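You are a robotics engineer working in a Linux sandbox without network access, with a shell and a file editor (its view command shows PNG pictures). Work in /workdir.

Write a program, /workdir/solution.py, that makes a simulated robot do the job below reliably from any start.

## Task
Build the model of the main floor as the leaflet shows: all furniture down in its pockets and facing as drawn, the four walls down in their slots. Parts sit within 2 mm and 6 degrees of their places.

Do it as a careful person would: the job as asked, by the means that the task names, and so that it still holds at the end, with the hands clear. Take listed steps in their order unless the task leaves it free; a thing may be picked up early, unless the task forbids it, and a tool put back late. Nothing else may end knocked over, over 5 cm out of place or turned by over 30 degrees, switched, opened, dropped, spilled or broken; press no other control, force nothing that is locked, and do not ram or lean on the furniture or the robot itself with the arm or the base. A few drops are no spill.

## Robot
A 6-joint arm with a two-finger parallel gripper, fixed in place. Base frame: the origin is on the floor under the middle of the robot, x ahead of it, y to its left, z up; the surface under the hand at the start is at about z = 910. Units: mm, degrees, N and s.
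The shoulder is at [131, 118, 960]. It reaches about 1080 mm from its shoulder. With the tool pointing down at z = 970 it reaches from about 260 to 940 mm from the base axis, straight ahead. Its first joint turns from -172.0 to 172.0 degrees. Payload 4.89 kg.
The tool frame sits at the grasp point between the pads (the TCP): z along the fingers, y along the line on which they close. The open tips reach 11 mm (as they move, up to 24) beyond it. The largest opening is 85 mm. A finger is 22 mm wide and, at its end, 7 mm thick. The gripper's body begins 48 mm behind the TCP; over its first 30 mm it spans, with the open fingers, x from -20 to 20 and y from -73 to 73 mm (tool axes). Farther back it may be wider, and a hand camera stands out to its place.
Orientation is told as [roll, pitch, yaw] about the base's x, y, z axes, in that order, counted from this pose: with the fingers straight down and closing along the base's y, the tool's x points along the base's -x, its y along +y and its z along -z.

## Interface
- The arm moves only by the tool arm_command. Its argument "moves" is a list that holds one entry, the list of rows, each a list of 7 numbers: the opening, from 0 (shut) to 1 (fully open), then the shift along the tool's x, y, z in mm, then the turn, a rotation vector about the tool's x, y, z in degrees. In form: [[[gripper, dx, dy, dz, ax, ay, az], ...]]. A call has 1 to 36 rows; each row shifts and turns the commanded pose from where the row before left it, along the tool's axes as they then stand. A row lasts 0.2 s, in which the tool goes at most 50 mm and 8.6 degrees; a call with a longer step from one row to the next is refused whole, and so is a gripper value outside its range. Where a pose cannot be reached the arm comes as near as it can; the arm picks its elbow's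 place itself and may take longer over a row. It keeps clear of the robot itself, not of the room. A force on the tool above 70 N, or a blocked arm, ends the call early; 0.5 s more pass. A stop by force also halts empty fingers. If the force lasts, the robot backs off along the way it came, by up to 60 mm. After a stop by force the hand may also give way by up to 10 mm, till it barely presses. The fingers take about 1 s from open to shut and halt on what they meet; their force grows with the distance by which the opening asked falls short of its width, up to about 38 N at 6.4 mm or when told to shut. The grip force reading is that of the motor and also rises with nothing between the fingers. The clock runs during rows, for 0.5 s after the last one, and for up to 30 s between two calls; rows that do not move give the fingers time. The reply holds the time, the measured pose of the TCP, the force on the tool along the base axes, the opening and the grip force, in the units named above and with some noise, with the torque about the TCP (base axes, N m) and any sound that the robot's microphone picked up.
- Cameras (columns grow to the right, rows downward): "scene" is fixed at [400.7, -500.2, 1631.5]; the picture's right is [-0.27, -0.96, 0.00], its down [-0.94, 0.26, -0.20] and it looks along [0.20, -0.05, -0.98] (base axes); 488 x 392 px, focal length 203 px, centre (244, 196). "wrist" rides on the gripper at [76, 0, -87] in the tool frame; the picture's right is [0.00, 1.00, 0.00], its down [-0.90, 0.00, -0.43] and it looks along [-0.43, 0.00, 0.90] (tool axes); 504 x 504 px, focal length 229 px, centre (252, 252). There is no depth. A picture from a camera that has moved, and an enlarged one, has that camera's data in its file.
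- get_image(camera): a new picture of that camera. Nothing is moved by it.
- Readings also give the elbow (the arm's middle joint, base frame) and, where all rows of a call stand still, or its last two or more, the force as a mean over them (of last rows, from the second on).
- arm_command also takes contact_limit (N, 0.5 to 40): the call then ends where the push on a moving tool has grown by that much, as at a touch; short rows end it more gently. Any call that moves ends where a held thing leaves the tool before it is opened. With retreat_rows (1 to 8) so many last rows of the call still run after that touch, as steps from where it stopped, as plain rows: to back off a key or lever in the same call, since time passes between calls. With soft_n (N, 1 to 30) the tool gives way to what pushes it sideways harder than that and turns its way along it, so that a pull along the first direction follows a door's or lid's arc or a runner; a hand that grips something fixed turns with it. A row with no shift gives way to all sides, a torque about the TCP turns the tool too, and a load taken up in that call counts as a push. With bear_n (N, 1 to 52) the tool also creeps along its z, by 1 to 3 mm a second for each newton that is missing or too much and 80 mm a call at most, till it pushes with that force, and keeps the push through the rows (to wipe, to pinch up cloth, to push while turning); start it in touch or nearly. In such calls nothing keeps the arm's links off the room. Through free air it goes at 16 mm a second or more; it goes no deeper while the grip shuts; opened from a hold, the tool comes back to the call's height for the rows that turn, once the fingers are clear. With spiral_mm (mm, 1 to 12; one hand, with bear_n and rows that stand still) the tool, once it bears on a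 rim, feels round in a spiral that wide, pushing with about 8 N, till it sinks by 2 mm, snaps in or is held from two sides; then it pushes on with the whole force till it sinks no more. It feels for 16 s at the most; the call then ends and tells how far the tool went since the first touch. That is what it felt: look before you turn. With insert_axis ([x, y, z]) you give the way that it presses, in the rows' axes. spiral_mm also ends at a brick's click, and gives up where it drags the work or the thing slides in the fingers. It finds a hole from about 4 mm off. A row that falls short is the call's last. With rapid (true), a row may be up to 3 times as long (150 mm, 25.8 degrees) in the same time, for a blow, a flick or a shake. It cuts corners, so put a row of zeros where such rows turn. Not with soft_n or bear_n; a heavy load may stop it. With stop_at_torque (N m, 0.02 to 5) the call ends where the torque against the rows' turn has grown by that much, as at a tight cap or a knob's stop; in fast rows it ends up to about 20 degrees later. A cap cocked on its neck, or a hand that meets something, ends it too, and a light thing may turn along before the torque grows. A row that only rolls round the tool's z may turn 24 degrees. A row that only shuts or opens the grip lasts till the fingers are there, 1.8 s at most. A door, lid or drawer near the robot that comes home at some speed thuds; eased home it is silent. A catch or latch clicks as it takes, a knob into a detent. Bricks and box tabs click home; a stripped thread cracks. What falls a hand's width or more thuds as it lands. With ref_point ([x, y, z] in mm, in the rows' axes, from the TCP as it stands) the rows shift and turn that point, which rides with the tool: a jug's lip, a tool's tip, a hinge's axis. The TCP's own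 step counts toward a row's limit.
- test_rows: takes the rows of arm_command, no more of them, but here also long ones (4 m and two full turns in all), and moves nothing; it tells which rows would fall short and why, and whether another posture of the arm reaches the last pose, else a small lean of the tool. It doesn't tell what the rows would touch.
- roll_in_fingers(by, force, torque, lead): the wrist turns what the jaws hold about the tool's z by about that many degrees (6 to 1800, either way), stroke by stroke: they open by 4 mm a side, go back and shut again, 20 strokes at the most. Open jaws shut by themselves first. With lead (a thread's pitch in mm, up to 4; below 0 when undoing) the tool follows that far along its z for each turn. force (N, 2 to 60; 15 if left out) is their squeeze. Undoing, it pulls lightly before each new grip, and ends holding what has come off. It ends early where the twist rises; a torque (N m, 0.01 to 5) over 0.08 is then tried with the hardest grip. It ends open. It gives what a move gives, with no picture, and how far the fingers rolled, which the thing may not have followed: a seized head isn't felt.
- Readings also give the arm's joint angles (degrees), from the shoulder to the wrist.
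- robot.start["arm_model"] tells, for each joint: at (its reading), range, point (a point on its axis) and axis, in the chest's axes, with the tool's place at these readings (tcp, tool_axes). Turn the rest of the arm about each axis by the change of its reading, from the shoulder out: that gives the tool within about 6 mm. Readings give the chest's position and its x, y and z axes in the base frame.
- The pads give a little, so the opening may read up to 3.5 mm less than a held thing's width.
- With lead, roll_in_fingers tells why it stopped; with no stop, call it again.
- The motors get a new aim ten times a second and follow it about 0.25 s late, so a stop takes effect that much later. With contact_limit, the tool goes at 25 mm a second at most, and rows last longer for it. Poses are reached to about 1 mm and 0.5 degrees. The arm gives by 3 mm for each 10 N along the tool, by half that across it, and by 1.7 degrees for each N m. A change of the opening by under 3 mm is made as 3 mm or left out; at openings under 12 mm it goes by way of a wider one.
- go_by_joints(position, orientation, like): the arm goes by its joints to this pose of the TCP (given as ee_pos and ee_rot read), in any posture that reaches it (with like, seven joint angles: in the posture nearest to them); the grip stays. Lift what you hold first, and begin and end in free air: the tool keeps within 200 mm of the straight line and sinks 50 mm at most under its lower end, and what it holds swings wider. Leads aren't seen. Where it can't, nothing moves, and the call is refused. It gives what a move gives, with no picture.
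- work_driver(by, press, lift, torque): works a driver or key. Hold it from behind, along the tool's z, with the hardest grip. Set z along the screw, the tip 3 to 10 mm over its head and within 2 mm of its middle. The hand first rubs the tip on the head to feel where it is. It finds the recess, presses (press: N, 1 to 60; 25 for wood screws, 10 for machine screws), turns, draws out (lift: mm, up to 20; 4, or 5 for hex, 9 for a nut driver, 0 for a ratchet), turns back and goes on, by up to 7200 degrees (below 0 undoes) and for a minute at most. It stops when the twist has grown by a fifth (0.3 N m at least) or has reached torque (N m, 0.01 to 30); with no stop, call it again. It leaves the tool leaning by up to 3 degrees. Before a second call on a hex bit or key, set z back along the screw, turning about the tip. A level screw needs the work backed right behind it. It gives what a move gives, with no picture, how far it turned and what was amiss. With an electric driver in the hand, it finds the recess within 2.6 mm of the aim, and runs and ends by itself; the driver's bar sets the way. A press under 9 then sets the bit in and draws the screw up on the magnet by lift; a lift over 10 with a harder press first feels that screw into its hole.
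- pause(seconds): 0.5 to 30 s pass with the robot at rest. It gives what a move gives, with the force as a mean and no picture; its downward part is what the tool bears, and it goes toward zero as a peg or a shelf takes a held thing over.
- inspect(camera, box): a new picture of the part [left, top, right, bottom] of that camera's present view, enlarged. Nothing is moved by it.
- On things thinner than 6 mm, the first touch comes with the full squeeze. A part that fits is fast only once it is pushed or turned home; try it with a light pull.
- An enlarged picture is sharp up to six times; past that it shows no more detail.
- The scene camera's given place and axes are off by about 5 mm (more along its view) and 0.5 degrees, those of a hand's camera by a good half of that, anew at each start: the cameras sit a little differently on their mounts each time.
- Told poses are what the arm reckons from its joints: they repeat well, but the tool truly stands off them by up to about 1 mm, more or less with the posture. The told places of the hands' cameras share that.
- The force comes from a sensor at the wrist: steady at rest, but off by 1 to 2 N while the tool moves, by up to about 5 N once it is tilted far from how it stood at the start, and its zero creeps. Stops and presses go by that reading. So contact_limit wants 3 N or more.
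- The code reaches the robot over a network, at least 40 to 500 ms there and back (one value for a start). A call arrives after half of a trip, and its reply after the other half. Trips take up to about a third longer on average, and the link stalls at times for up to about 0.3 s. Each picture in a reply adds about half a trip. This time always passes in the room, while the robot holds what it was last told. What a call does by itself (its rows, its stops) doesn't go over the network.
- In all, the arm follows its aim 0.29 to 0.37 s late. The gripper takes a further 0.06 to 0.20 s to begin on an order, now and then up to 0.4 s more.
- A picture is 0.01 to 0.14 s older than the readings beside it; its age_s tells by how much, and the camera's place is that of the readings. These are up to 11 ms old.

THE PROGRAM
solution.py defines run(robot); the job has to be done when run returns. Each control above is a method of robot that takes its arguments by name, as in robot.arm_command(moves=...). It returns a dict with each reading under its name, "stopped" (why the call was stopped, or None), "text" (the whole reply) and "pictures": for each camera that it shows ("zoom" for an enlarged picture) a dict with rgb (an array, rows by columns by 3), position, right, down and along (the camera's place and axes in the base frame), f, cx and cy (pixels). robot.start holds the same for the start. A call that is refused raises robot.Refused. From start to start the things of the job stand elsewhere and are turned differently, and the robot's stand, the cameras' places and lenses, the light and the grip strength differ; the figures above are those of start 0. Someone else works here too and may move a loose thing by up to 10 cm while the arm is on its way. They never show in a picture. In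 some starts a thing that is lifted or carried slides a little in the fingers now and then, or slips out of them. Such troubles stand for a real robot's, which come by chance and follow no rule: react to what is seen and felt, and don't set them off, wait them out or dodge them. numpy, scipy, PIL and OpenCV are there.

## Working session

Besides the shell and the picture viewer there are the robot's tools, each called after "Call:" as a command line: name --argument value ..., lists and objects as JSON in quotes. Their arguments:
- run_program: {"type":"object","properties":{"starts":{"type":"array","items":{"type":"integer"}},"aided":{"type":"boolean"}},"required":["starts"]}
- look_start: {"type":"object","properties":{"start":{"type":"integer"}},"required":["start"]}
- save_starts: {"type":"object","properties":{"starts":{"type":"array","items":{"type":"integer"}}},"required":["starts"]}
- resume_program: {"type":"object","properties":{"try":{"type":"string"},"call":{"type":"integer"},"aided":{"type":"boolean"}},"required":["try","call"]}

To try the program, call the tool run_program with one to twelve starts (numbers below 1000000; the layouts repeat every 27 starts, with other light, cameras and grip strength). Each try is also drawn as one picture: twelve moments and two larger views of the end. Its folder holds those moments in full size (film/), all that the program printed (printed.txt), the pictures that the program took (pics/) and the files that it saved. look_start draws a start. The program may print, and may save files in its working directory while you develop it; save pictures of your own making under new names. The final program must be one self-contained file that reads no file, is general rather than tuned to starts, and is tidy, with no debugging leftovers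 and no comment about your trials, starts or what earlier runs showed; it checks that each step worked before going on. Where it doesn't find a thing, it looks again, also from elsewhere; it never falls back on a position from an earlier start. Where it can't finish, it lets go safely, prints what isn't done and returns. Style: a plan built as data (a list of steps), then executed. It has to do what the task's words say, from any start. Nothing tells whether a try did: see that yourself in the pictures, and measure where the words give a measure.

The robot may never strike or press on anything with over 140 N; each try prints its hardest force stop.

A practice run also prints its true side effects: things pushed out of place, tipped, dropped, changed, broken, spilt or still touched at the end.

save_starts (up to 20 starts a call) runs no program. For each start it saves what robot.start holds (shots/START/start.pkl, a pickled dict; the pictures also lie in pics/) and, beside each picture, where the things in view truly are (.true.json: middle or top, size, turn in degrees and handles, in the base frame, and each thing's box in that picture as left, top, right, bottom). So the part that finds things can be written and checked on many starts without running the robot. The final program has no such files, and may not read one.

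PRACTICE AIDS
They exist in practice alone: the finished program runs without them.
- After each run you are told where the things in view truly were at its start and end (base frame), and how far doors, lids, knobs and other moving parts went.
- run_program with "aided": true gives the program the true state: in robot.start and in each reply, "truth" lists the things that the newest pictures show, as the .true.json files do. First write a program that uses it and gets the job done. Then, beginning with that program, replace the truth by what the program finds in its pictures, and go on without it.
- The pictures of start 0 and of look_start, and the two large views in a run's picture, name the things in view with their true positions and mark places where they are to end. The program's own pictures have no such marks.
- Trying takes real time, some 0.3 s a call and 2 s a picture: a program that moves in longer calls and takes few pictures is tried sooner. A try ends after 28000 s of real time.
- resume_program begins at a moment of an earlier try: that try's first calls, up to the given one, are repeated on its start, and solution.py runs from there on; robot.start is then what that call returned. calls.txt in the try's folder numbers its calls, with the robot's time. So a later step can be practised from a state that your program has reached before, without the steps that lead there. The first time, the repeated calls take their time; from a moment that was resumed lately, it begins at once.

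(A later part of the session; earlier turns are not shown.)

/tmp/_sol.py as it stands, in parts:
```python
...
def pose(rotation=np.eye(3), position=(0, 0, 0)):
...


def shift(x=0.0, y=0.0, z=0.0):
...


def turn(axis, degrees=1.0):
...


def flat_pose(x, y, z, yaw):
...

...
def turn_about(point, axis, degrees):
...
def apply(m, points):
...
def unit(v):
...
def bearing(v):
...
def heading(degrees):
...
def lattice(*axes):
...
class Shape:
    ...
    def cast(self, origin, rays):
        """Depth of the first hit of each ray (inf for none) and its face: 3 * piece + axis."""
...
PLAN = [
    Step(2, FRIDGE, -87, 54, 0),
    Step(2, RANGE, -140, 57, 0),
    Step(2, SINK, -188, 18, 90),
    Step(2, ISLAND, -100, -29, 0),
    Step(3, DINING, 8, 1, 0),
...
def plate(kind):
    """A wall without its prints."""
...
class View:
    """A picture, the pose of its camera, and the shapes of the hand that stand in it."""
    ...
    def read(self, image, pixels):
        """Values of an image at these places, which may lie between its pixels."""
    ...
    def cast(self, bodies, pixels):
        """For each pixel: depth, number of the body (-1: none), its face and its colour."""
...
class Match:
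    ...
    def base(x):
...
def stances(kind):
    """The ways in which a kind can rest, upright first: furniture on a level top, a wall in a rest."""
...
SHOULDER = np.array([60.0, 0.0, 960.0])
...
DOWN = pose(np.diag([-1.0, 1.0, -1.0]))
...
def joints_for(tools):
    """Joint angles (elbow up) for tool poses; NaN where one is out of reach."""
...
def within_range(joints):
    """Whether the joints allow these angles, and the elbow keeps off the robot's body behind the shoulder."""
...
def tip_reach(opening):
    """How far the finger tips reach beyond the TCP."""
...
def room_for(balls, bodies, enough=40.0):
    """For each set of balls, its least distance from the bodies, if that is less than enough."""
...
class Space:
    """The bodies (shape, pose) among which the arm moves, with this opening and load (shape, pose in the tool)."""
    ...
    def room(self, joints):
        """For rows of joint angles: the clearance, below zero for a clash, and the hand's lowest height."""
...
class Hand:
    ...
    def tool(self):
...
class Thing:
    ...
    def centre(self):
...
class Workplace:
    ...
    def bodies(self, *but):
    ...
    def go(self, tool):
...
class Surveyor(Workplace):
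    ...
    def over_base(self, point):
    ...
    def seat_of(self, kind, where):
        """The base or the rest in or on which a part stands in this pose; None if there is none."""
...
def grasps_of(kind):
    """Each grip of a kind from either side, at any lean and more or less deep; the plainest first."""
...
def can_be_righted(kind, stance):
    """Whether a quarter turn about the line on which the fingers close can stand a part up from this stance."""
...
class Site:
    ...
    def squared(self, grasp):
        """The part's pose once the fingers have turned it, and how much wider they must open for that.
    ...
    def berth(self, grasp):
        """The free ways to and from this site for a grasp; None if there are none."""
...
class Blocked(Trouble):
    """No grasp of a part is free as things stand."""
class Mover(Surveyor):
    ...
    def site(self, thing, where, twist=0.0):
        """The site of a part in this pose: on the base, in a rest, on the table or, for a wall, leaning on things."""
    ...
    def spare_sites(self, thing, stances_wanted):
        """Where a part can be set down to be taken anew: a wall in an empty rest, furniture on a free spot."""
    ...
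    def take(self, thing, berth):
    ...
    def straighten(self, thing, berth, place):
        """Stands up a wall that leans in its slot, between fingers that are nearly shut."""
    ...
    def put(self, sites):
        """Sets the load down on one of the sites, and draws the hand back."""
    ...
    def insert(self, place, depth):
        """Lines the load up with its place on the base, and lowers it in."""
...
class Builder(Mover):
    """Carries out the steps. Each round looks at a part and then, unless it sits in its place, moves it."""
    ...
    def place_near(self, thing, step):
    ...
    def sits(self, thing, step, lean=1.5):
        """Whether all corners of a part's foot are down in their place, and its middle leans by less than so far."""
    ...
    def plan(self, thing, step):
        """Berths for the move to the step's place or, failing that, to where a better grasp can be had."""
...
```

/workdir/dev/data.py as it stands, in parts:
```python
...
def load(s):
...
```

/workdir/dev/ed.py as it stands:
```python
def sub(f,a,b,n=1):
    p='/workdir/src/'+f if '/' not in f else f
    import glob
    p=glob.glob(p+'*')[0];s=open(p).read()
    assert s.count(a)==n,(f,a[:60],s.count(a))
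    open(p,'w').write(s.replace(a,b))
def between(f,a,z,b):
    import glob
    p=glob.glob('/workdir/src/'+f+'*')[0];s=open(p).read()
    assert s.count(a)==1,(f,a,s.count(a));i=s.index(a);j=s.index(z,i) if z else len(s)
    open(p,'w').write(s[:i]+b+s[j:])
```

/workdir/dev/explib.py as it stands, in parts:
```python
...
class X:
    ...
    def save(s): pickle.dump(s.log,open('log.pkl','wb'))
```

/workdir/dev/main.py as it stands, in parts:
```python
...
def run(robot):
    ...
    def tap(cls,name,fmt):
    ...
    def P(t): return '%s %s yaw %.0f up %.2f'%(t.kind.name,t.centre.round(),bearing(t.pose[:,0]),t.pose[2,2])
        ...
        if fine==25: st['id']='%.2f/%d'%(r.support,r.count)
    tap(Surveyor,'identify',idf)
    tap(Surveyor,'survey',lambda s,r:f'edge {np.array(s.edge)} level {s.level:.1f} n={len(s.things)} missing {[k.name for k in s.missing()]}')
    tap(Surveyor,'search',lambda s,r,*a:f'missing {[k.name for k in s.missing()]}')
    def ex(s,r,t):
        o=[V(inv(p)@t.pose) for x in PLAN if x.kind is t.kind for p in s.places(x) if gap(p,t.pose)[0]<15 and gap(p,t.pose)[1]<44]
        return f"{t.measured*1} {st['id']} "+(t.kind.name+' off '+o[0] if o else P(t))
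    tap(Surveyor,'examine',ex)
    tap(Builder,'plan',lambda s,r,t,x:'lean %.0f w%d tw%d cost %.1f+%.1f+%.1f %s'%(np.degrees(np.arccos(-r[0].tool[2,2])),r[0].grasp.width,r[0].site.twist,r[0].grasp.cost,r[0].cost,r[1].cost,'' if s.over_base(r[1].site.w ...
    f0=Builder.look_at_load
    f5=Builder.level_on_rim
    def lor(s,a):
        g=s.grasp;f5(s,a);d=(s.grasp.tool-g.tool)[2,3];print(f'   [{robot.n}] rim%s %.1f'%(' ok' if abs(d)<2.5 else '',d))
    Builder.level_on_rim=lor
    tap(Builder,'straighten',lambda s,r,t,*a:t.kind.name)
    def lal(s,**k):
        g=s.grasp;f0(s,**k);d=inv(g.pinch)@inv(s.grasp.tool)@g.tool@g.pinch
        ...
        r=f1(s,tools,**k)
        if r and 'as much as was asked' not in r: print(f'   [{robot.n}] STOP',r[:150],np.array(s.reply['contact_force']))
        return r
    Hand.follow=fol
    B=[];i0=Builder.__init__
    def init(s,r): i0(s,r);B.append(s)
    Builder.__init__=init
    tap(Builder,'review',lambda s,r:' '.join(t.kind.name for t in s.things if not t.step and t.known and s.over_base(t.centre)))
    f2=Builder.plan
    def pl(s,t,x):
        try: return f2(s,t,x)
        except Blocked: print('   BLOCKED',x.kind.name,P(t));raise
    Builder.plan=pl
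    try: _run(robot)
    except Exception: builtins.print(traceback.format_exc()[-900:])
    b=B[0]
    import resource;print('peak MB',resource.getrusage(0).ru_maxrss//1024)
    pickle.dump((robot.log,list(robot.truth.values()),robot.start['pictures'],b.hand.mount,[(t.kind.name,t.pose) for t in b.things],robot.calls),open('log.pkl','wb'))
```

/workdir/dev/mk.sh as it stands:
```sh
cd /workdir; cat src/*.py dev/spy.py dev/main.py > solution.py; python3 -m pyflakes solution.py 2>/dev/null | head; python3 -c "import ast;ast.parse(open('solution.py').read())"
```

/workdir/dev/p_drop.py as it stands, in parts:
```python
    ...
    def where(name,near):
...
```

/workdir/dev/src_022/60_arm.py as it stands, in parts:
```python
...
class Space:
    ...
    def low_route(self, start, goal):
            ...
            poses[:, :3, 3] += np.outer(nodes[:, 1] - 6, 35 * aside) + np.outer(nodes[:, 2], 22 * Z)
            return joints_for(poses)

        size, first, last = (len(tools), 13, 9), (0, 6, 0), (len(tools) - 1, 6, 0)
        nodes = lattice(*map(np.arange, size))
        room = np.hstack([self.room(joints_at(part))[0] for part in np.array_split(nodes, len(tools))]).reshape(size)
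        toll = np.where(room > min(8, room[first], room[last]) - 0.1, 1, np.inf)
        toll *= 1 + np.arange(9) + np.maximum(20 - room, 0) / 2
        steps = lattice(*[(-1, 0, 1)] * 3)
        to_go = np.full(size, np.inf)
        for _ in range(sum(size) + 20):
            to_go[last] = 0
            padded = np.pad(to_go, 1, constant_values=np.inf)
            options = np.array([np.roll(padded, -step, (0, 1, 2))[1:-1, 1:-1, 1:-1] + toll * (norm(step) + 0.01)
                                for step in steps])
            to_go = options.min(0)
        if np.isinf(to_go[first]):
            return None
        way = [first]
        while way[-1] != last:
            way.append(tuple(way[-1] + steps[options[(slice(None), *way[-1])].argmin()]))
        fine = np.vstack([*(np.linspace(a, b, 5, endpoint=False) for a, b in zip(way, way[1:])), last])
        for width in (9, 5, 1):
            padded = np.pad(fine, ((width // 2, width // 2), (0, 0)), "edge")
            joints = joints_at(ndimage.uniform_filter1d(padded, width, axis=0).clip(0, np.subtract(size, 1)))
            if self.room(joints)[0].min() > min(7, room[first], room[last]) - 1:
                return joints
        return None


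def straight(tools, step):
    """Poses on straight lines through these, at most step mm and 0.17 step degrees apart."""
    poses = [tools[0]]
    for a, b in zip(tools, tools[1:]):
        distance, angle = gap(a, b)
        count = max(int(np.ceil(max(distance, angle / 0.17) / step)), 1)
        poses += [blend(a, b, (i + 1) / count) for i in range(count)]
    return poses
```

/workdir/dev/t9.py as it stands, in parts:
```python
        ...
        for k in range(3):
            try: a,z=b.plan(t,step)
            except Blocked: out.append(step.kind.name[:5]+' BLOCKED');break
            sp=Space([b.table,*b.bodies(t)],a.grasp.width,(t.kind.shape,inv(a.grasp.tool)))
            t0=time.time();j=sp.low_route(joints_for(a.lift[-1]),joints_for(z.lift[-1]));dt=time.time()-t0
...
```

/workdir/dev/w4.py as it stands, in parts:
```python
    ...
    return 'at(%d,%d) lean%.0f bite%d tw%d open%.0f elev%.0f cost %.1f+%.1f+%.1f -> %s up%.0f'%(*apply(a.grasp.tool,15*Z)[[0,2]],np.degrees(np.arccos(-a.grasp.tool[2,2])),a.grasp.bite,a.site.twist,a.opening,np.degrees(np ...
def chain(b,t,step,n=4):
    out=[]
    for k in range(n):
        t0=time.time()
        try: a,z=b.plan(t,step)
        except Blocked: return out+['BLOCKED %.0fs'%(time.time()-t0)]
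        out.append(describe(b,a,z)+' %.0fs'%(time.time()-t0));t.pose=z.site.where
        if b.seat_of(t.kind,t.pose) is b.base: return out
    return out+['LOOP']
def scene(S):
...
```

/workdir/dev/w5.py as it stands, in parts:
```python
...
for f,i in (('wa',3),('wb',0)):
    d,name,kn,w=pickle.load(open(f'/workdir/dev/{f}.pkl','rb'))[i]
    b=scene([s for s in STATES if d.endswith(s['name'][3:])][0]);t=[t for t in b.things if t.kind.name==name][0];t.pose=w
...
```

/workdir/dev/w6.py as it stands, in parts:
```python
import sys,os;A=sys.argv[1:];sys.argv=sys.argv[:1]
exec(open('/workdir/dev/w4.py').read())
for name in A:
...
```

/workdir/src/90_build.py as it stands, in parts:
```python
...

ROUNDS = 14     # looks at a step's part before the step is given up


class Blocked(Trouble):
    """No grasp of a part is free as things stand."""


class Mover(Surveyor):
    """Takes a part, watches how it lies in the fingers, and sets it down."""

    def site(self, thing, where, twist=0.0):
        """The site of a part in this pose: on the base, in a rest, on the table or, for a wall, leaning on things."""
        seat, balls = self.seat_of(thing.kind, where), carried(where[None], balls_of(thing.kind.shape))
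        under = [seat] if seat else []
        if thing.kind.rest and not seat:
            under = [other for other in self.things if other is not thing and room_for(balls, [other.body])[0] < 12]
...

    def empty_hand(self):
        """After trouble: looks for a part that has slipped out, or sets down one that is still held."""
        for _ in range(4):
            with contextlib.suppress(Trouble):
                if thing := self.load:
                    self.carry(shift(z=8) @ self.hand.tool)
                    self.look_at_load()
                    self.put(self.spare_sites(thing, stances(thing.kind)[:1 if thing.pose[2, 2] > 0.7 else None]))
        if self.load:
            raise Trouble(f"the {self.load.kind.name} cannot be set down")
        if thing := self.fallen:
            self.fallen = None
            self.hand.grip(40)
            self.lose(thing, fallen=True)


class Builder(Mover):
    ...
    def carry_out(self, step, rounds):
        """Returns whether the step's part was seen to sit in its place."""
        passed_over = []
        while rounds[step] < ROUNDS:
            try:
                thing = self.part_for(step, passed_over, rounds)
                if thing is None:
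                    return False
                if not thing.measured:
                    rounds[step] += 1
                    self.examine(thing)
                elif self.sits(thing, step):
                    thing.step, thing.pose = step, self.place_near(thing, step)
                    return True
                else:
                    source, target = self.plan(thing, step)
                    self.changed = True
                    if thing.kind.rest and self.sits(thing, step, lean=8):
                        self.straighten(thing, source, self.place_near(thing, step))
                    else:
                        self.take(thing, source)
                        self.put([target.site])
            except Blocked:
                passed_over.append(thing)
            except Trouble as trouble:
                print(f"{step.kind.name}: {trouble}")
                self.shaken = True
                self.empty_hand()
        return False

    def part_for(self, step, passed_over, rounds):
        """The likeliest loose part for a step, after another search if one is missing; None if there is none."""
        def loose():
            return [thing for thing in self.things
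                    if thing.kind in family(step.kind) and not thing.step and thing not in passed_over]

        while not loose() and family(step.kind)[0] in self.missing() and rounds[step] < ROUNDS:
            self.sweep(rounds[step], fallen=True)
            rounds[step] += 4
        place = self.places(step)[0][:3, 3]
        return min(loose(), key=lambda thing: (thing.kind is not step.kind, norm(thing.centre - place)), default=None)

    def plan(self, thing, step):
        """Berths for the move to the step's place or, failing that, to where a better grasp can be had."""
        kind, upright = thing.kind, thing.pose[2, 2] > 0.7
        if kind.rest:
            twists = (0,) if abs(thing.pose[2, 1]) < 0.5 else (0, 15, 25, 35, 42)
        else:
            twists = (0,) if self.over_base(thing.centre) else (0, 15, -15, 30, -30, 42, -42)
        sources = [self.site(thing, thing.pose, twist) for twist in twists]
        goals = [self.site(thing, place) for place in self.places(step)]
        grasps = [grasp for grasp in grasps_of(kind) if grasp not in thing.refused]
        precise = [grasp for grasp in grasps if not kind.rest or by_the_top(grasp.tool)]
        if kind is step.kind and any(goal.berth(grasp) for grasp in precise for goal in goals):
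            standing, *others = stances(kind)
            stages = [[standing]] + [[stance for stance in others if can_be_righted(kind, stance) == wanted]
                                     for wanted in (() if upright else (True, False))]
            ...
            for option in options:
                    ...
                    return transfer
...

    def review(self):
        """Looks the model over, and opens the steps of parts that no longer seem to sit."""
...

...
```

```bash
cd /workdir; ls runs/028_start56 runs/028_start56/film; ls runs/028_start56/pics | wc -l; ls runs/028_start56/pics | tail -3; du -sh runs; df -h . | tail -1; for s in 56 64 62 65 68 73; do echo == $s; grep -E "wall off|straighten|review [a-z]|in hand|rim" runs/028_start$s/full.txt | cut -c1-110 | tail -12; done
```

```text
runs/028_start56:
calls.txt
film
film.png
full.txt
log.pkl
pics
printed.txt
solution.py

runs/028_start56/film:
00_0s.png
01_52s.png
02_85s.png
03_140s.png
04_211s.png
05_269s.png
06_383s.png
07_476s.png
08_674s.png
09_943s.png
10_1052s.png
11_1219s.png
376
517_zoom.png
519_zoom.json
519_zoom.png
3.2G	runs
/dev/vda        252G  4.7G   77G   6% /
== 56
   [106 p46] in hand -0.0 -0.4 -2.5 -0.0 -1.0 -0.3
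   [130 p55] in hand -0.0 -0.1 -2.4 0.0 -0.7 -0.2
   [352 p145] in hand 0.4 -0.3 -2.3 -0.0 0.5 0.0
   [356] rim 2.6
[368 p151 917s] examine 1 0.92/186 mirror wall off -0.6 0.5 -0.1 0.2 -0.1 0.1
   [386] rim ok 0.3
[398 p161 1013s] examine 1 0.90/193 cupboard wall off -0.1 -0.3 -0.0 -0.0 -0.1 -0.1
   [411 p165] in hand 0.7 0.3 -7.9 0.1 -0.2 0.2
   [417] rim 9.9
[429 p172 1105s] examine 1 0.89/257 wide window wall off -0.1 0.2 -0.4 -0.0 -0.2 0.0
   [447] rim ok -0.5
[459 p182 1195s] examine 1 0.80/295 three window wall off 0.0 1.2 -0.3 0.7 -0.3 -0.3
== 64
   [373 p150] in hand -0.0 -0.0 -0.0 0.0 3.5 0.2
   [377] rim ok 0.6
[389 p156 998s] examine 1 0.81/260 mirror wall off -0.5 0.6 -1.0 -0.1 0.1 -0.1
   [402 p160] in hand 0.1 -0.3 -2.7 0.0 1.2 0.1
   [406] rim ok 1.7
[418 p166 1083s] examine 1 0.87/199 cupboard wall off 0.1 0.4 -0.5 -0.2 -0.1 0.1
   [435] rim ok 2.4
[447 p176 1165s] examine 1 0.81/253 wide window wall off -0.7 0.1 -0.3 0.1 -0.1 -0.1
   [460 p180] in hand 0.5 0.4 -4.9 0.1 0.2 0.1
   [462 p181] in hand -0.3 -0.2 2.0 0.0 -0.2 0.0
   [466] rim ok 2.0
[478 p187 1263s] examine 1 0.77/314 three window wall off 0.4 -0.2 -0.8 -0.0 0.0 -0.2
== 62
   [302 p123] in hand 1.6 -0.4 -1.3 0.0 -0.5 0.2
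   [427 p174] in hand -2.5 -0.4 -3.2 0.1 1.1 -0.1
   [433] rim ok 0.3
[445 p181 1118s] examine 1 0.88/187 mirror wall off 0.9 -0.2 -0.2 -0.1 -0.3 0.0
   [463] rim ok 1.0
[475 p191 1219s] examine 1 0.72/225 cupboard wall off 0.6 0.3 0.0 -0.0 -0.1 0.1
   [493] rim ok 1.1
[505 p201 1302s] examine 1 0.80/246 wide window wall off 0.1 -0.0 -0.9 -0.2 0.0 0.0
   [522] rim ok 0.4
[534 p211 1387s] examine 1 0.75/259 three window wall off -0.3 0.4 0.0 -0.0 0.0 0.1
== 65
   [346 p143] in hand 1.1 -0.2 -2.2 0.0 -0.7 -0.3
   [469] rim ok 1.9
[481 p193 1226s] examine 1 0.95/225 mirror wall off -0.2 0.3 -0.0 0.0 -0.0 -0.0
   [498] rim ok 1.4
[510 p203 1324s] examine 1 0.93/186 cupboard wall off -0.1 0.2 -0.2 0.1 -0.1 0.0
   [527] rim ok 1.9
[539 p213 1413s] examine 1 0.85/243 wide window wall off 0.5 -0.0 -0.2 -0.1 -0.1 0.4
   [553 p217] in hand 1.3 -0.1 12.0 0.2 -0.1 -0.1
   [559] rim ok 2.5
[571 p224 1506s] examine 1 0.79/287 three window wall off 0.1 0.3 -0.4 -0.0 -0.1 -0.0
== 68
   [204 p86] in hand 1.3 0.3 -1.9 -0.1 -0.8 0.1
   [254 p104] in hand 1.4 0.2 -2.0 -0.1 -0.7 0.2
   [395 p157] in hand -0.5 -0.4 -3.5 0.0 0.5 0.2
   [399] rim 3.8
[411 p163 1049s] examine 1 0.96/179 mirror wall off 0.2 0.2 -0.5 0.2 0.1 -0.0
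   [426 p167] in hand 0.6 0.2 2.6 0.1 0.3 -0.0
   [430] rim -3.0
[442 p173 1147s] examine 1 0.93/202 cupboard wall off -1.1 -0.2 -0.2 -0.1 -0.0 -0.0
   [463] rim ok 1.8
[475 p185 1239s] examine 1 0.86/248 wide window wall off -0.4 -0.3 -0.3 -0.2 -0.2 -0.0
   [489] rim ok 1.1
[501 p193 1323s] examine 1 0.74/271 three window wall off 0.2 -0.3 -0.3 -0.2 -0.0 -0.0
== 73
   [467] rim ok 0.9
[479 p190 1160s] examine 1 0.88/207 mirror wall off 0.1 0.2 -1.0 -0.2 0.1 -0.1
   [496] rim ok -1.1
[508 p200 1252s] examine 1 0.83/223 cupboard wall off -0.2 0.5 -0.8 -0.2 0.0 0.0
   [525] rim ok 1.9
[537 p210 1327s] examine 1 0.78/275 wide window wall off -0.3 0.1 -0.6 0.1 0.1 0.1
   [554] rim ok 1.0
[566 p220 1412s] examine 1 0.75/324 three window wall off 0.9 0.1 -0.8 0.0 -0.0 -0.0
```

View /workdir/runs/028_start65/film.png

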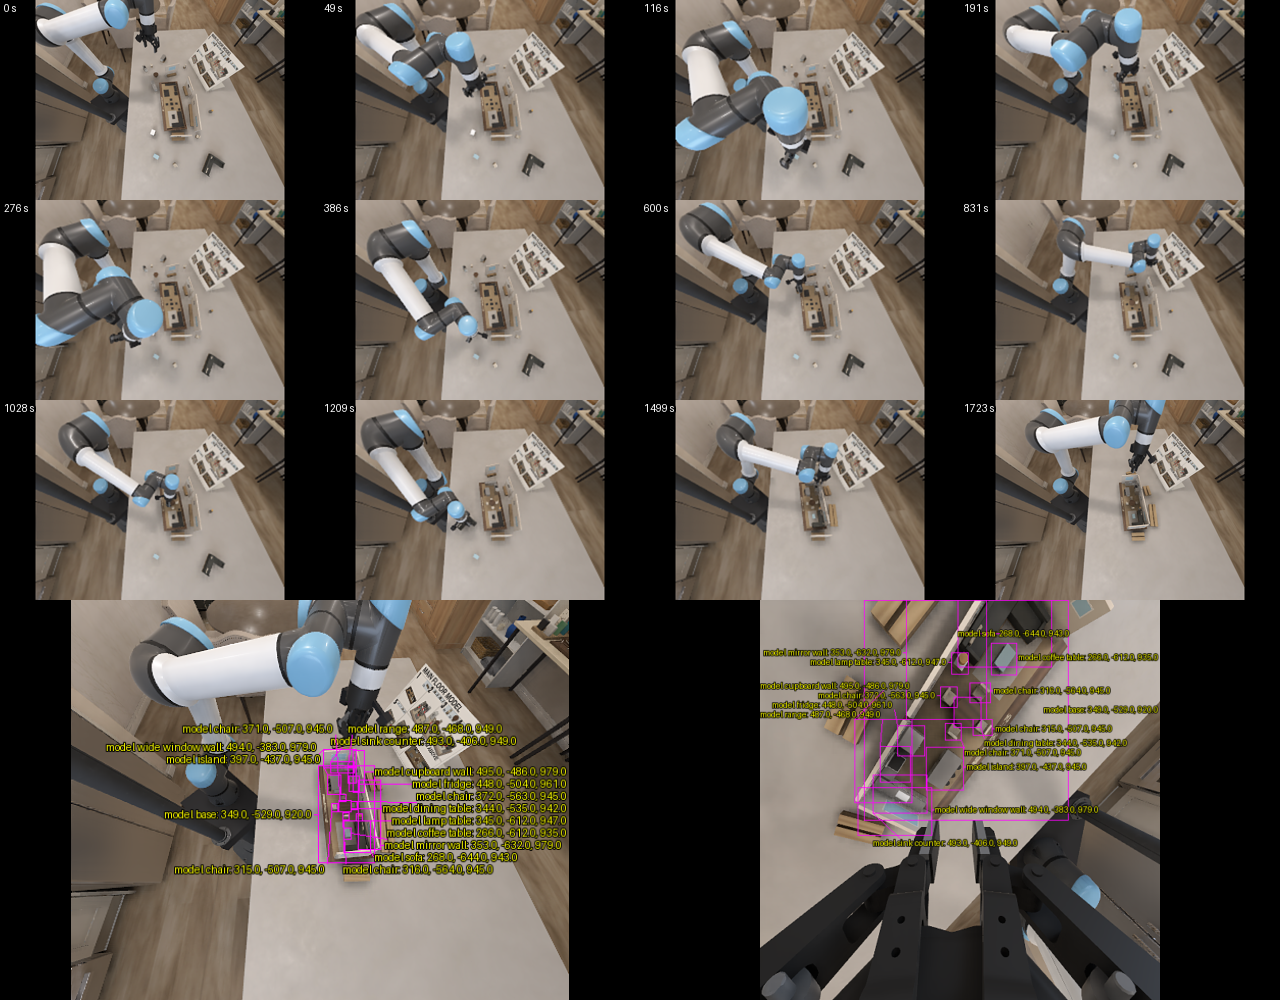

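```bash
cd /workdir && export OMP_NUM_THREADS=1; cat dev/drops.py | cut -c1-220; cat > dev/w7.py <<'E'
import sys;sys.argv=sys.argv[:1]
exec(open('/workdir/dev/w4.py').read())
ims=[]
for f in ('wa','wb'):
  for d,name,kn,w in pickle.load(open(f'/workdir/dev/{f}.pkl','rb')):
    b=scene([s for s in STATES if d.endswith(s['name'][3:])][0]);t=[t for t in b.things if t.kind.name==name][0];t.pose=w
    c=apply(w,plate(t.kind).corners);loc=apply(inv(b.base.pose),t.centre)
    print(len(ims),d,name,'local',loc.round(),'slope %.0f'%np.degrees(np.arccos(abs(w[2,1]))),'z %.0f..%.0f'%(c[:,2].min()-b.level,c[:,2].max()-b.level),flush=True)
    blank=dict(rgb=np.zeros((300,300,3),np.uint8),f=300,cx=150,cy=150);v=View(blank,shift(*t.centre[:2],b.level+650)@DOWN@turn(Z,90))
    dep,body,face,col=v.cast([x.body for x in b.things]+[b.table],v.pixels);im=(col*170).clip(0,255);im[body<0]=30;im[body==len(b.things)]=120;im[body==b.things.index(t)]*=(1,.6,.6)
    im=im.reshape(300,300,3).astype(np.uint8);cv2.putText(im,str(len(ims)),(4,18),0,.6,(255,255,0),1);ims.append(im)
save(ims,5)
E
python3 dev/w7.py
```

```text
exec(open('/workdir/dev/post.py').read())
ims=[]
for d in sys.argv[1:]:
    log,start,mount,T=mortem(d);drops=pickle.load(open(glob.glob(f'/workdir/runs/{d}*/log.pkl')[0],'rb'))[1]
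    for name,w,ps in drops:
        for i in ps[:2]:
            im=cv2.resize(log[i]['rgb'],(280,280),interpolation=cv2.INTER_AREA);cv2.putText(im,f"{d[:3]} p{i} {name[:6]}",(4,14),0,.5,(255,255,0),1);ims.append(im)
save(ims,6)
0 023_start29 wide window wall local [-222.   13.   53.] slope 31 z 19..87
1 023_start29 three window wall local [243.  -0.  31.] slope 28 z -1..62
2 023_start29 cupboard wall local [-151.  190.   66.] slope 84 z 5..127
3 023_start29 mirror wall local [ 82. 137.  23.] slope 0 z 19..27
4 024_start4 wide window wall local [-207.   16.   54.] slope 60 z -0..109
5 024_start4 three window wall local [261.  25.  67.] slope 90 z 6..128
6 024_start4 cupboard wall local [-147.  138.   66.] slope 90 z 5..128
7 024_start4 mirror wall local [ 55. 104.  39.] slope 29 z 0..79
8 025_start15 wide window wall local [-210. -106.   18.] slope 13 z -1..37
9 026_start35 wide window wall local [-165. -162.    3.] slope 0 z -0..6
10 026_start35 three window wall local [ 27. 192.   3.] slope 0 z -0..7
11 026_start35 cupboard wall local [-172.   99.   61.] slope 90 z -0..122
```

View /workdir/view/m.png

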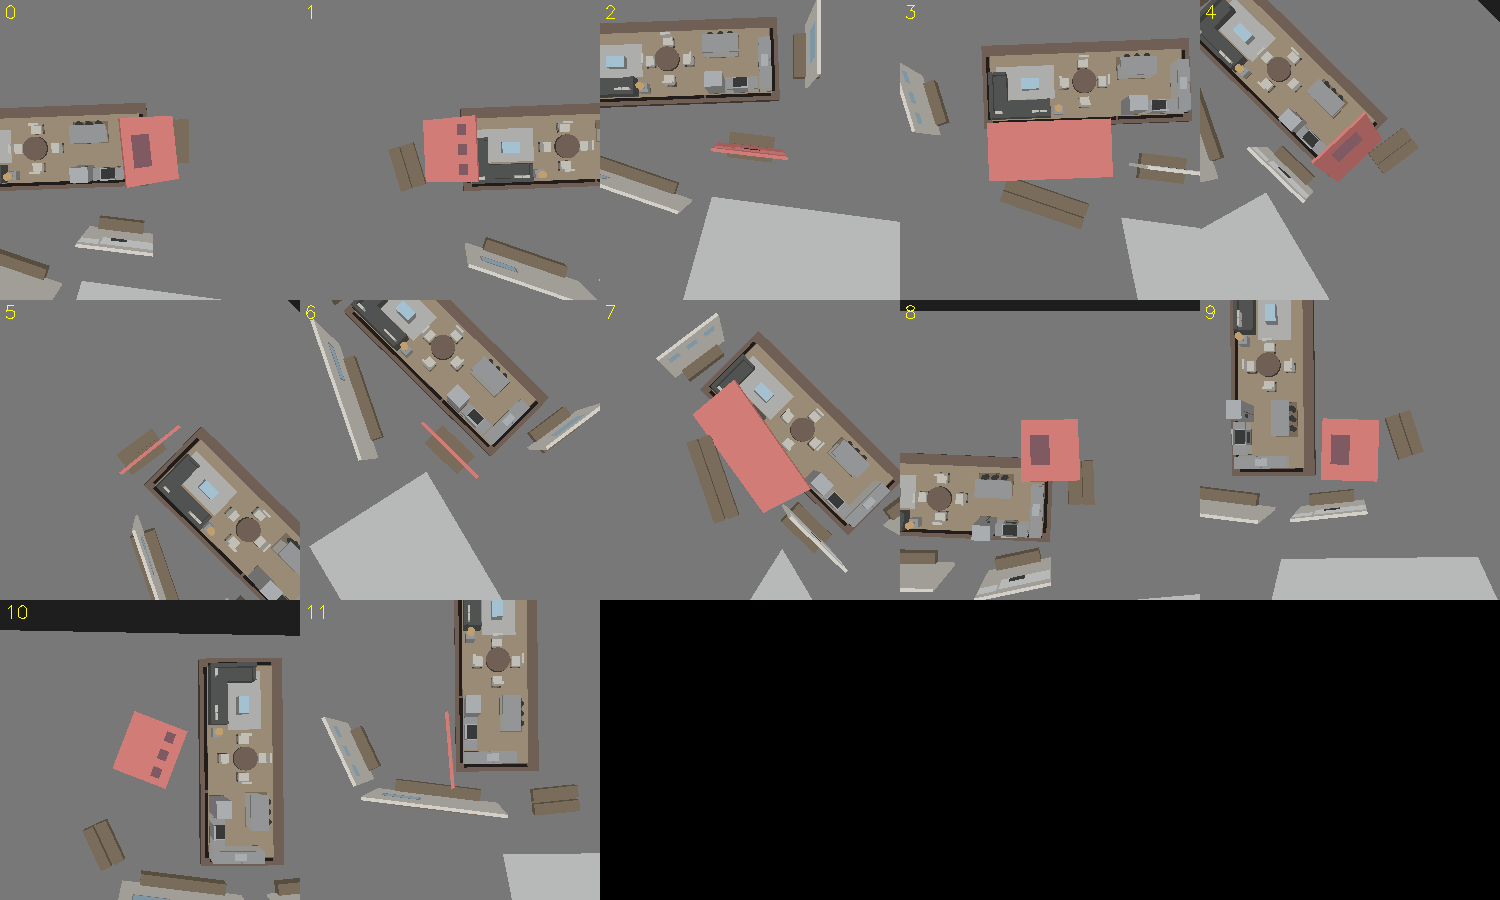

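```bash
cd /workdir && export OMP_NUM_THREADS=1; cat > dev/w8.py <<'E'
import sys;A=sys.argv[1:];sys.argv=sys.argv[:1]
exec(open('/workdir/dev/w4.py').read())
CASES=[c for f in ('wa','wb') for c in pickle.load(open(f'/workdir/dev/{f}.pkl','rb'))]
def case(i):
    d,name,kn,w=CASES[i];b=scene([s for s in STATES if d.endswith(s['name'][3:])][0]);t=[t for t in b.things if t.kind.name==name][0];t.pose=w;t.tumbled=True
    return b,t,[x for x in PLAN if x.kind is t.kind][0]
for i in map(int,A):
    b,t,step=case(i);print(i,'\n   '.join(chain(b,t,step)),flush=True)
E
cat > /tmp/d.py <<'E'
import sys;sys.argv=sys.argv[:1]
exec(open('/workdir/dev/w8.py').read())
for i in (3,8):
    b,t,step=case(i);best=[]
    for tw in (25,35,42,50):
        s=b.site(t,t.pose,tw);cnt=collections.Counter();top=(-99,)
        for g in grasps_of(t.kind):
            turned,slack=s.squared(g);tool=turned@g.tool;around=[*s.bodies,*s.supports]
            if tool[2,2]>-.3: continue
            j=joints_for(tool)
            if not within_range(j): cnt['range']+=1;continue
            c=Space(around,6).room(j)[0][0]
            e=max(Space([*around,t.body],o).room(j)[0][0] for o in 6+slack+np.array([18,12,7]))
            top=max(top,(round(min(c,e),1),round(c,1),round(e,1),g.bite,apply(g.tool,15*Z).round().tolist()))
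            if c<.8: cnt['closed']+=1;continue
            if e<.8: cnt['open']+=1;continue
            cnt['ok' if s.berth(g) else 'way']+=1
        print(i,tw,dict(cnt),top,flush=True)
E
(python3 /tmp/d.py > /tmp/a.txt 2>&1 & timeout 500 python3 dev/w8.py 0 1 4 7 11 > /tmp/b.txt 2>&1; wait; cat /tmp/a.txt /tmp/b.txt)
```

```text
3 25 {'range': 732, 'closed': 408} (np.float64(-9.0), np.float64(-9.0), np.float64(-9.0), np.int64(13), [126.0, 0.0, 20.0])
3 35 {'range': 597, 'closed': 540, 'open': 3} (np.float64(0.6), np.float64(4.3), np.float64(0.6), np.int64(13), [-126.0, 0.0, 102.0])
3 42 {'range': 585, 'closed': 543, 'open': 10, 'way': 2} (np.float64(1.2), np.float64(8.7), np.float64(1.2), np.int64(13), [-126.0, 0.0, 102.0])
3 50 {'range': 540, 'open': 40, 'closed': 554, 'way': 5, 'ok': 1} (np.float64(2.0), np.float64(7.0), np.float64(2.0), np.int64(13), [-126.0, 0.0, 64.0])
8 25 {'closed': 876, 'range': 114} (np.float64(-6.1), np.float64(-1.8), np.float64(-6.1), np.int64(14), [63.0, 0.0, 56.0])
8 35 {'closed': 1143, 'range': 339} (np.float64(-3.0), np.float64(-1.2), np.float64(-3.0), np.int64(18), [60.0, 0.0, 52.0])
8 42 {'closed': 1196, 'range': 282, 'open': 4} (np.float64(-1.0), np.float64(-1.0), np.float64(0.3), np.int64(18), [60.0, 0.0, 52.0])
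8 50 {'closed': 1358, 'range': 108, 'open': 16} (np.float64(-0.6), np.float64(-0.6), np.float64(2.6), np.int64(18), [60.0, 0.0, 52.0])
0 at(-20,104) lean0 bite27 tw25 open37 elev56 cost 0.4+5.5+0.5 -> base up1 2s
1 at(49,104) lean0 bite27 tw0 open13 elev28 cost 2.4+2.6+0.6 -> base up1 2s
4 at(0,104) lean0 bite27 tw0 open24 elev60 cost 0.0+0.5+0.5 -> base up1 0s
7 at(42,119) lean10 bite13 tw0 open13 elev29 cost 9.2+2.6+0.7 -> base up1 3s
11 at(0,104) lean0 bite27 tw0 open24 elev90 cost 0.0+0.6+0.6 -> base up1 1s
```

```bash
cd /workdir && export OMP_NUM_THREADS=1; cp -r src dev/src_028; cat > /tmp/e.py <<'E'
import sys;sys.path.insert(0,'/workdir/dev')
from ed import *
between('60','''        steps = lattice(*[(-1, 0, 1)] * 3)''','''        for width in (9, 5, 1):''','''        way = cheapest_way(toll, first, last)
        if way is None:
            return None
        fine = np.vstack([*(np.linspace(a, b, 5, endpoint=False) for a, b in zip(way, way[1:])), last])
''')
sub('60','''def straight(tools, step):''','''def cheapest_way(toll, first, goal):
    """The cells of a grid of tolls that lead from the first to the goal (an index or mask); None if none do."""
    steps, inner = lattice(*[(-1, 0, 1)] * toll.ndim), (slice(1, -1),) * toll.ndim
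    to_go = np.full(toll.shape, np.inf)
    to_go[goal] = 0
    while True:
        padded = np.pad(to_go, 1, constant_values=np.inf)
        options = np.array([np.roll(padded, -step, range(toll.ndim))[inner] + toll * (norm(step) + 0.01)
                            for step in steps])
        if (options >= to_go).all():
            break
        to_go = np.minimum(to_go, options.min(0))
    way = [first]
    while 0 < to_go[way[-1]] < np.inf:
        way.append(tuple(way[-1] + steps[options[(slice(None), *way[-1])].argmin()]))
    return None if np.isinf(to_go[first]) else np.array(way)


def straight(tools, step):''')
sub('90','''    def empty_hand(self):''','''    def slide(self, thing):
        """Slides a wall that lies too flat to be grasped, under the finger tips. Returns whether there was a way."""
        hand, normal = self.hand, thing.pose[:3, 1] * np.sign(thing.pose[2, 1])
        if not thing.kind.rest or normal[2] < 0.92:
            return False
        flat = turn_about(thing.centre, unit(np.cross(normal, Z)), np.degrees(np.arccos(min(normal[2], 1))))
        flat = shift(z=self.level + 3 - thing.centre[2]) @ flat @ thing.pose
        downhill = normal * normal[2] - Z
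        spot = thing.centre + 3 * normal + 35 * downhill / (norm(downhill) + 0.04)
        for yaw in bearing(normal) + np.array([0, 180, 90, 270]):
            tool = flat_pose(*spot, yaw) @ DOWN @ shift(z=-tip_reach(SLIDING_OPENING))
            moves = self.sliding_way(thing, flat, tool)
            if moves is not None:
                hand.asked, thing.measured = SLIDING_OPENING, False
                self.go(shift(z=25) @ tool)
                hand.line(shift(z=-8) @ tool, step=4, contact_limit=4)
                hand.line(*(shift(*move) @ hand.tool for move in moves[1:]), step=8, bear_n=7)
                thing.pose = shift(*(hand.tool - tool)[:2, 3]) @ flat
                hand.line(shift(z=40) @ hand.tool)
                return True
        return False

    def sliding_way(self, thing, flat, tool):
        """Shifts that take a wall off what it lies on or, if that is the table, till it juts out over the near edge."""
        (towards, distance), (lo, hi) = self.edge, plate(thing.kind).bounds
        inward, along = heading(towards), heading(towards + 90)
        far = (thing.centre - SHOULDER) @ inward - distance - 26
        if far < 10:
            return None
        rows = int(far / 20) + 1
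        size, first = (rows + 9, 81), (rows, 40)
        moves = (lattice(*map(np.arange, size)) - first) @ [inward * far / rows, 20 * along]
        spans = (np.linspace(lo[i], hi[i], int((hi - lo)[i] / 16)) for i in (0, 2))
        points = apply(flat, lattice(next(spans), [0], next(spans))) + moves[:, None]
        balls = np.c_[points.reshape(-1, 3), np.zeros(points.size // 3)][:, None]
        clear = room_for(balls, self.bodies(thing), 10.0).reshape(*size, -1)
        joints = joints_for(np.array([shift(*move) @ tool for move in moves]))
        space = Space([self.scene_camera, *self.bodies(thing)], SLIDING_OPENING)
        room = np.hstack([space.room(part)[0] for part in np.array_split(joints, size[0])]).reshape(size)
        free, near = clear.min(2) > -1.5, norm(moves, axis=1).reshape(size) < 130
        toll = np.where((room > 4) & (free | near), 1 + (10 - clear).sum(2) / 5 + np.maximum(20 - room, 0) / 4, np.inf)
        goal = clear.min(2) > 6
        if free[first]:
            aside = (thing.centre + moves).reshape(*size, 3) @ along
            goal &= (abs(aside - SHOULDER @ along) > 400) & (abs(aside - self.base.centre @ along) < 520)
            goal[1:] = False
        way = cheapest_way(toll, first, goal & np.isfinite(toll))
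        return None if way is None else moves.reshape(*size, 3)[tuple(way.T)]

    def empty_hand(self):''')
sub('90','''ROUNDS = 14     # looks at a step's part before the step is given up
''','''ROUNDS = 14     # looks at a step's part before the step is given up
SLIDING_OPENING = 44.0
''')
between('90','''class Blocked(Trouble)''','''class Mover''','')
between('90','''                else:
                    source, target = self.plan''','''            except Trouble as trouble:
                print(f"{step.kind.name}: {trouble}")''','''                elif not self.move(thing, step):
                    passed_over.append(thing)
''')
sub('90','''    def part_for(self''','''    def move(self, thing, step):
        """Takes a part to the step's place, or a stage on the way there. Returns whether it could be got at."""
        if thing.kind is not step.kind:
            return False
        transfer = self.plan(thing, step)
        if transfer is None:
            return self.slide(thing)
        source, target = transfer
        self.changed = True
        if thing.kind.rest and self.sits(thing, step, lean=8):
            self.straighten(thing, source, self.place_near(thing, step))
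        else:
            self.take(thing, source)
            self.put([target.site])
        return True

    def part_for(self''')
sub('90','''to where a better grasp can be had."""''','''to where a better grasp can be had; or None."""''')
sub('90','(0, 15, 25, 35, 42)','(0, 15, 25, 35, 42, 50, 58)')
between('90','''        if kind is step.kind and any(goal''','''    def review''','''        if not any(goal.berth(grasp) for grasp in precise for goal in goals):
            return None
        standing, *others = stances(kind)
        stages = [[standing]] + [[stance for stance in others if can_be_righted(kind, stance) == wanted]
                                 for wanted in (() if upright else (True, False))]
        options = [(precise, sources, goals, 30) if kind.rest else (precise, sources[:1], goals, 8)]
        options += [(grasps, sources, self.spare_sites(thing, stage), 60) for stage in stages]
        return next(filter(None, itertools.starmap(best_transfer, options)), None)

''')
between('/workdir/dev/main.py','''    f2=Builder.plan''','''    try: _run''','''    tap(Builder,'slide',lambda s,r,t:f'{r} '+P(t))
''')
sub('/workdir/dev/main.py',"tap(Builder,'plan',lambda s,r,t,x:'lean","tap(Builder,'plan',lambda s,r,t,x:'BLOCKED '+P(t) if r is None else 'lean")
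sub('/workdir/dev/main.py',"'' if s.over_base(r[1].site.where[:3,3])","'' if s.seat_of(t.kind,r[1].site.where) is s.base")
sub('/workdir/dev/w4.py','''        try: a,z=b.plan(t,step)
        except Blocked: return out+['BLOCKED %.0fs'%(time.time()-t0)]
''','''        r=b.plan(t,step)
        if r is None:
            t1=time.time();h=b.hand;c=t.centre
            class H:
                def line(s,*a,**k): s.tool=a[-1] if 'contact_limit' not in k else a[-1]@shift(z=-8)
            b.hand=H();b.go=lambda tool:None;ok=b.slide(t);b.hand=h
            out.append('BLOCKED %.0fs, slide %s %s->%s %.0fs'%(t1-t0,ok,c.round(),t.centre.round(),time.time()-t1))
            if ok: continue
            return out
        a,z=r
''')
sub('/workdir/dev/t9.py','''            try: a,z=b.plan(t,step)
            except Blocked: out.append(step.kind.name[:5]+' BLOCKED');break
''','''            r=b.plan(t,step)
            if r is None: out.append(step.kind.name[:5]+' BLOCKED');break
            a,z=r
''')
E
python3 /tmp/e.py; bash dev/mk.sh; sed -i 's/def chain(b,t,step,n=4)/def chain(b,t,step,n=6)/' dev/w4.py;  (timeout 560 python3 dev/w8.py 3 8 > /tmp/a.txt 2>&1 & timeout 560 python3 dev/w8.py 9 10 > /tmp/b.txt 2>&1; wait; cat /tmp/a.txt /tmp/b.txt)
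```

```text
Traceback (most recent call last):
  File "<string>", line 10, in chain
TypeError: cannot unpack non-iterable NoneType object

During handling of the above exception, another exception occurred:

Traceback (most recent call last):
  File "/workdir/dev/w8.py", line 8, in <module>
    b,t,step=case(i);print(i,'\n   '.join(chain(b,t,step)),flush=True)
                                          ~~~~~^^^^^^^^^^
  File "<string>", line 11, in chain
NameError: name 'Blocked' is not defined
Traceback (most recent call last):
  File "<string>", line 10, in chain
TypeError: cannot unpack non-iterable NoneType object

During handling of the above exception, another exception occurred:

Traceback (most recent call last):
  File "/workdir/dev/w8.py", line 8, in <module>
    b,t,step=case(i);print(i,'\n   '.join(chain(b,t,step)),flush=True)
                                          ~~~~~^^^^^^^^^^
  File "<string>", line 11, in chain
NameError: name 'Blocked' is not definedTraceback (most recent call last):
  File "/tmp/e.py", line 116, in <module>
    between('/workdir/dev/main.py','''    f2=Builder.plan''','''    try: _run''','''    tap(Builder,'slide',lambda s,r,t:f'{r} '+P(t))
    ~~~~~~~^^^^^^^^^^^^^^^^^^^^^^^^^^^^^^^^^^^^^^^^^^^^^^^^^^^^^^^^^^^^^^^^^^^^^^^^^^^^^^^^^^^^^^^^^^^^^^^^^^^^^^^^^^^^^^^^^^^^^^^^^^^
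    ''')
    ^^^^
  File "/workdir/dev/ed.py", line 9, in between
    p=glob.glob('/workdir/src/'+f+'*')[0];s=open(p).read()
      ~~~~~~~~~~~~~~~~~~~~~~~~~~~~~~~~^^^
IndexError: list index out of range
```

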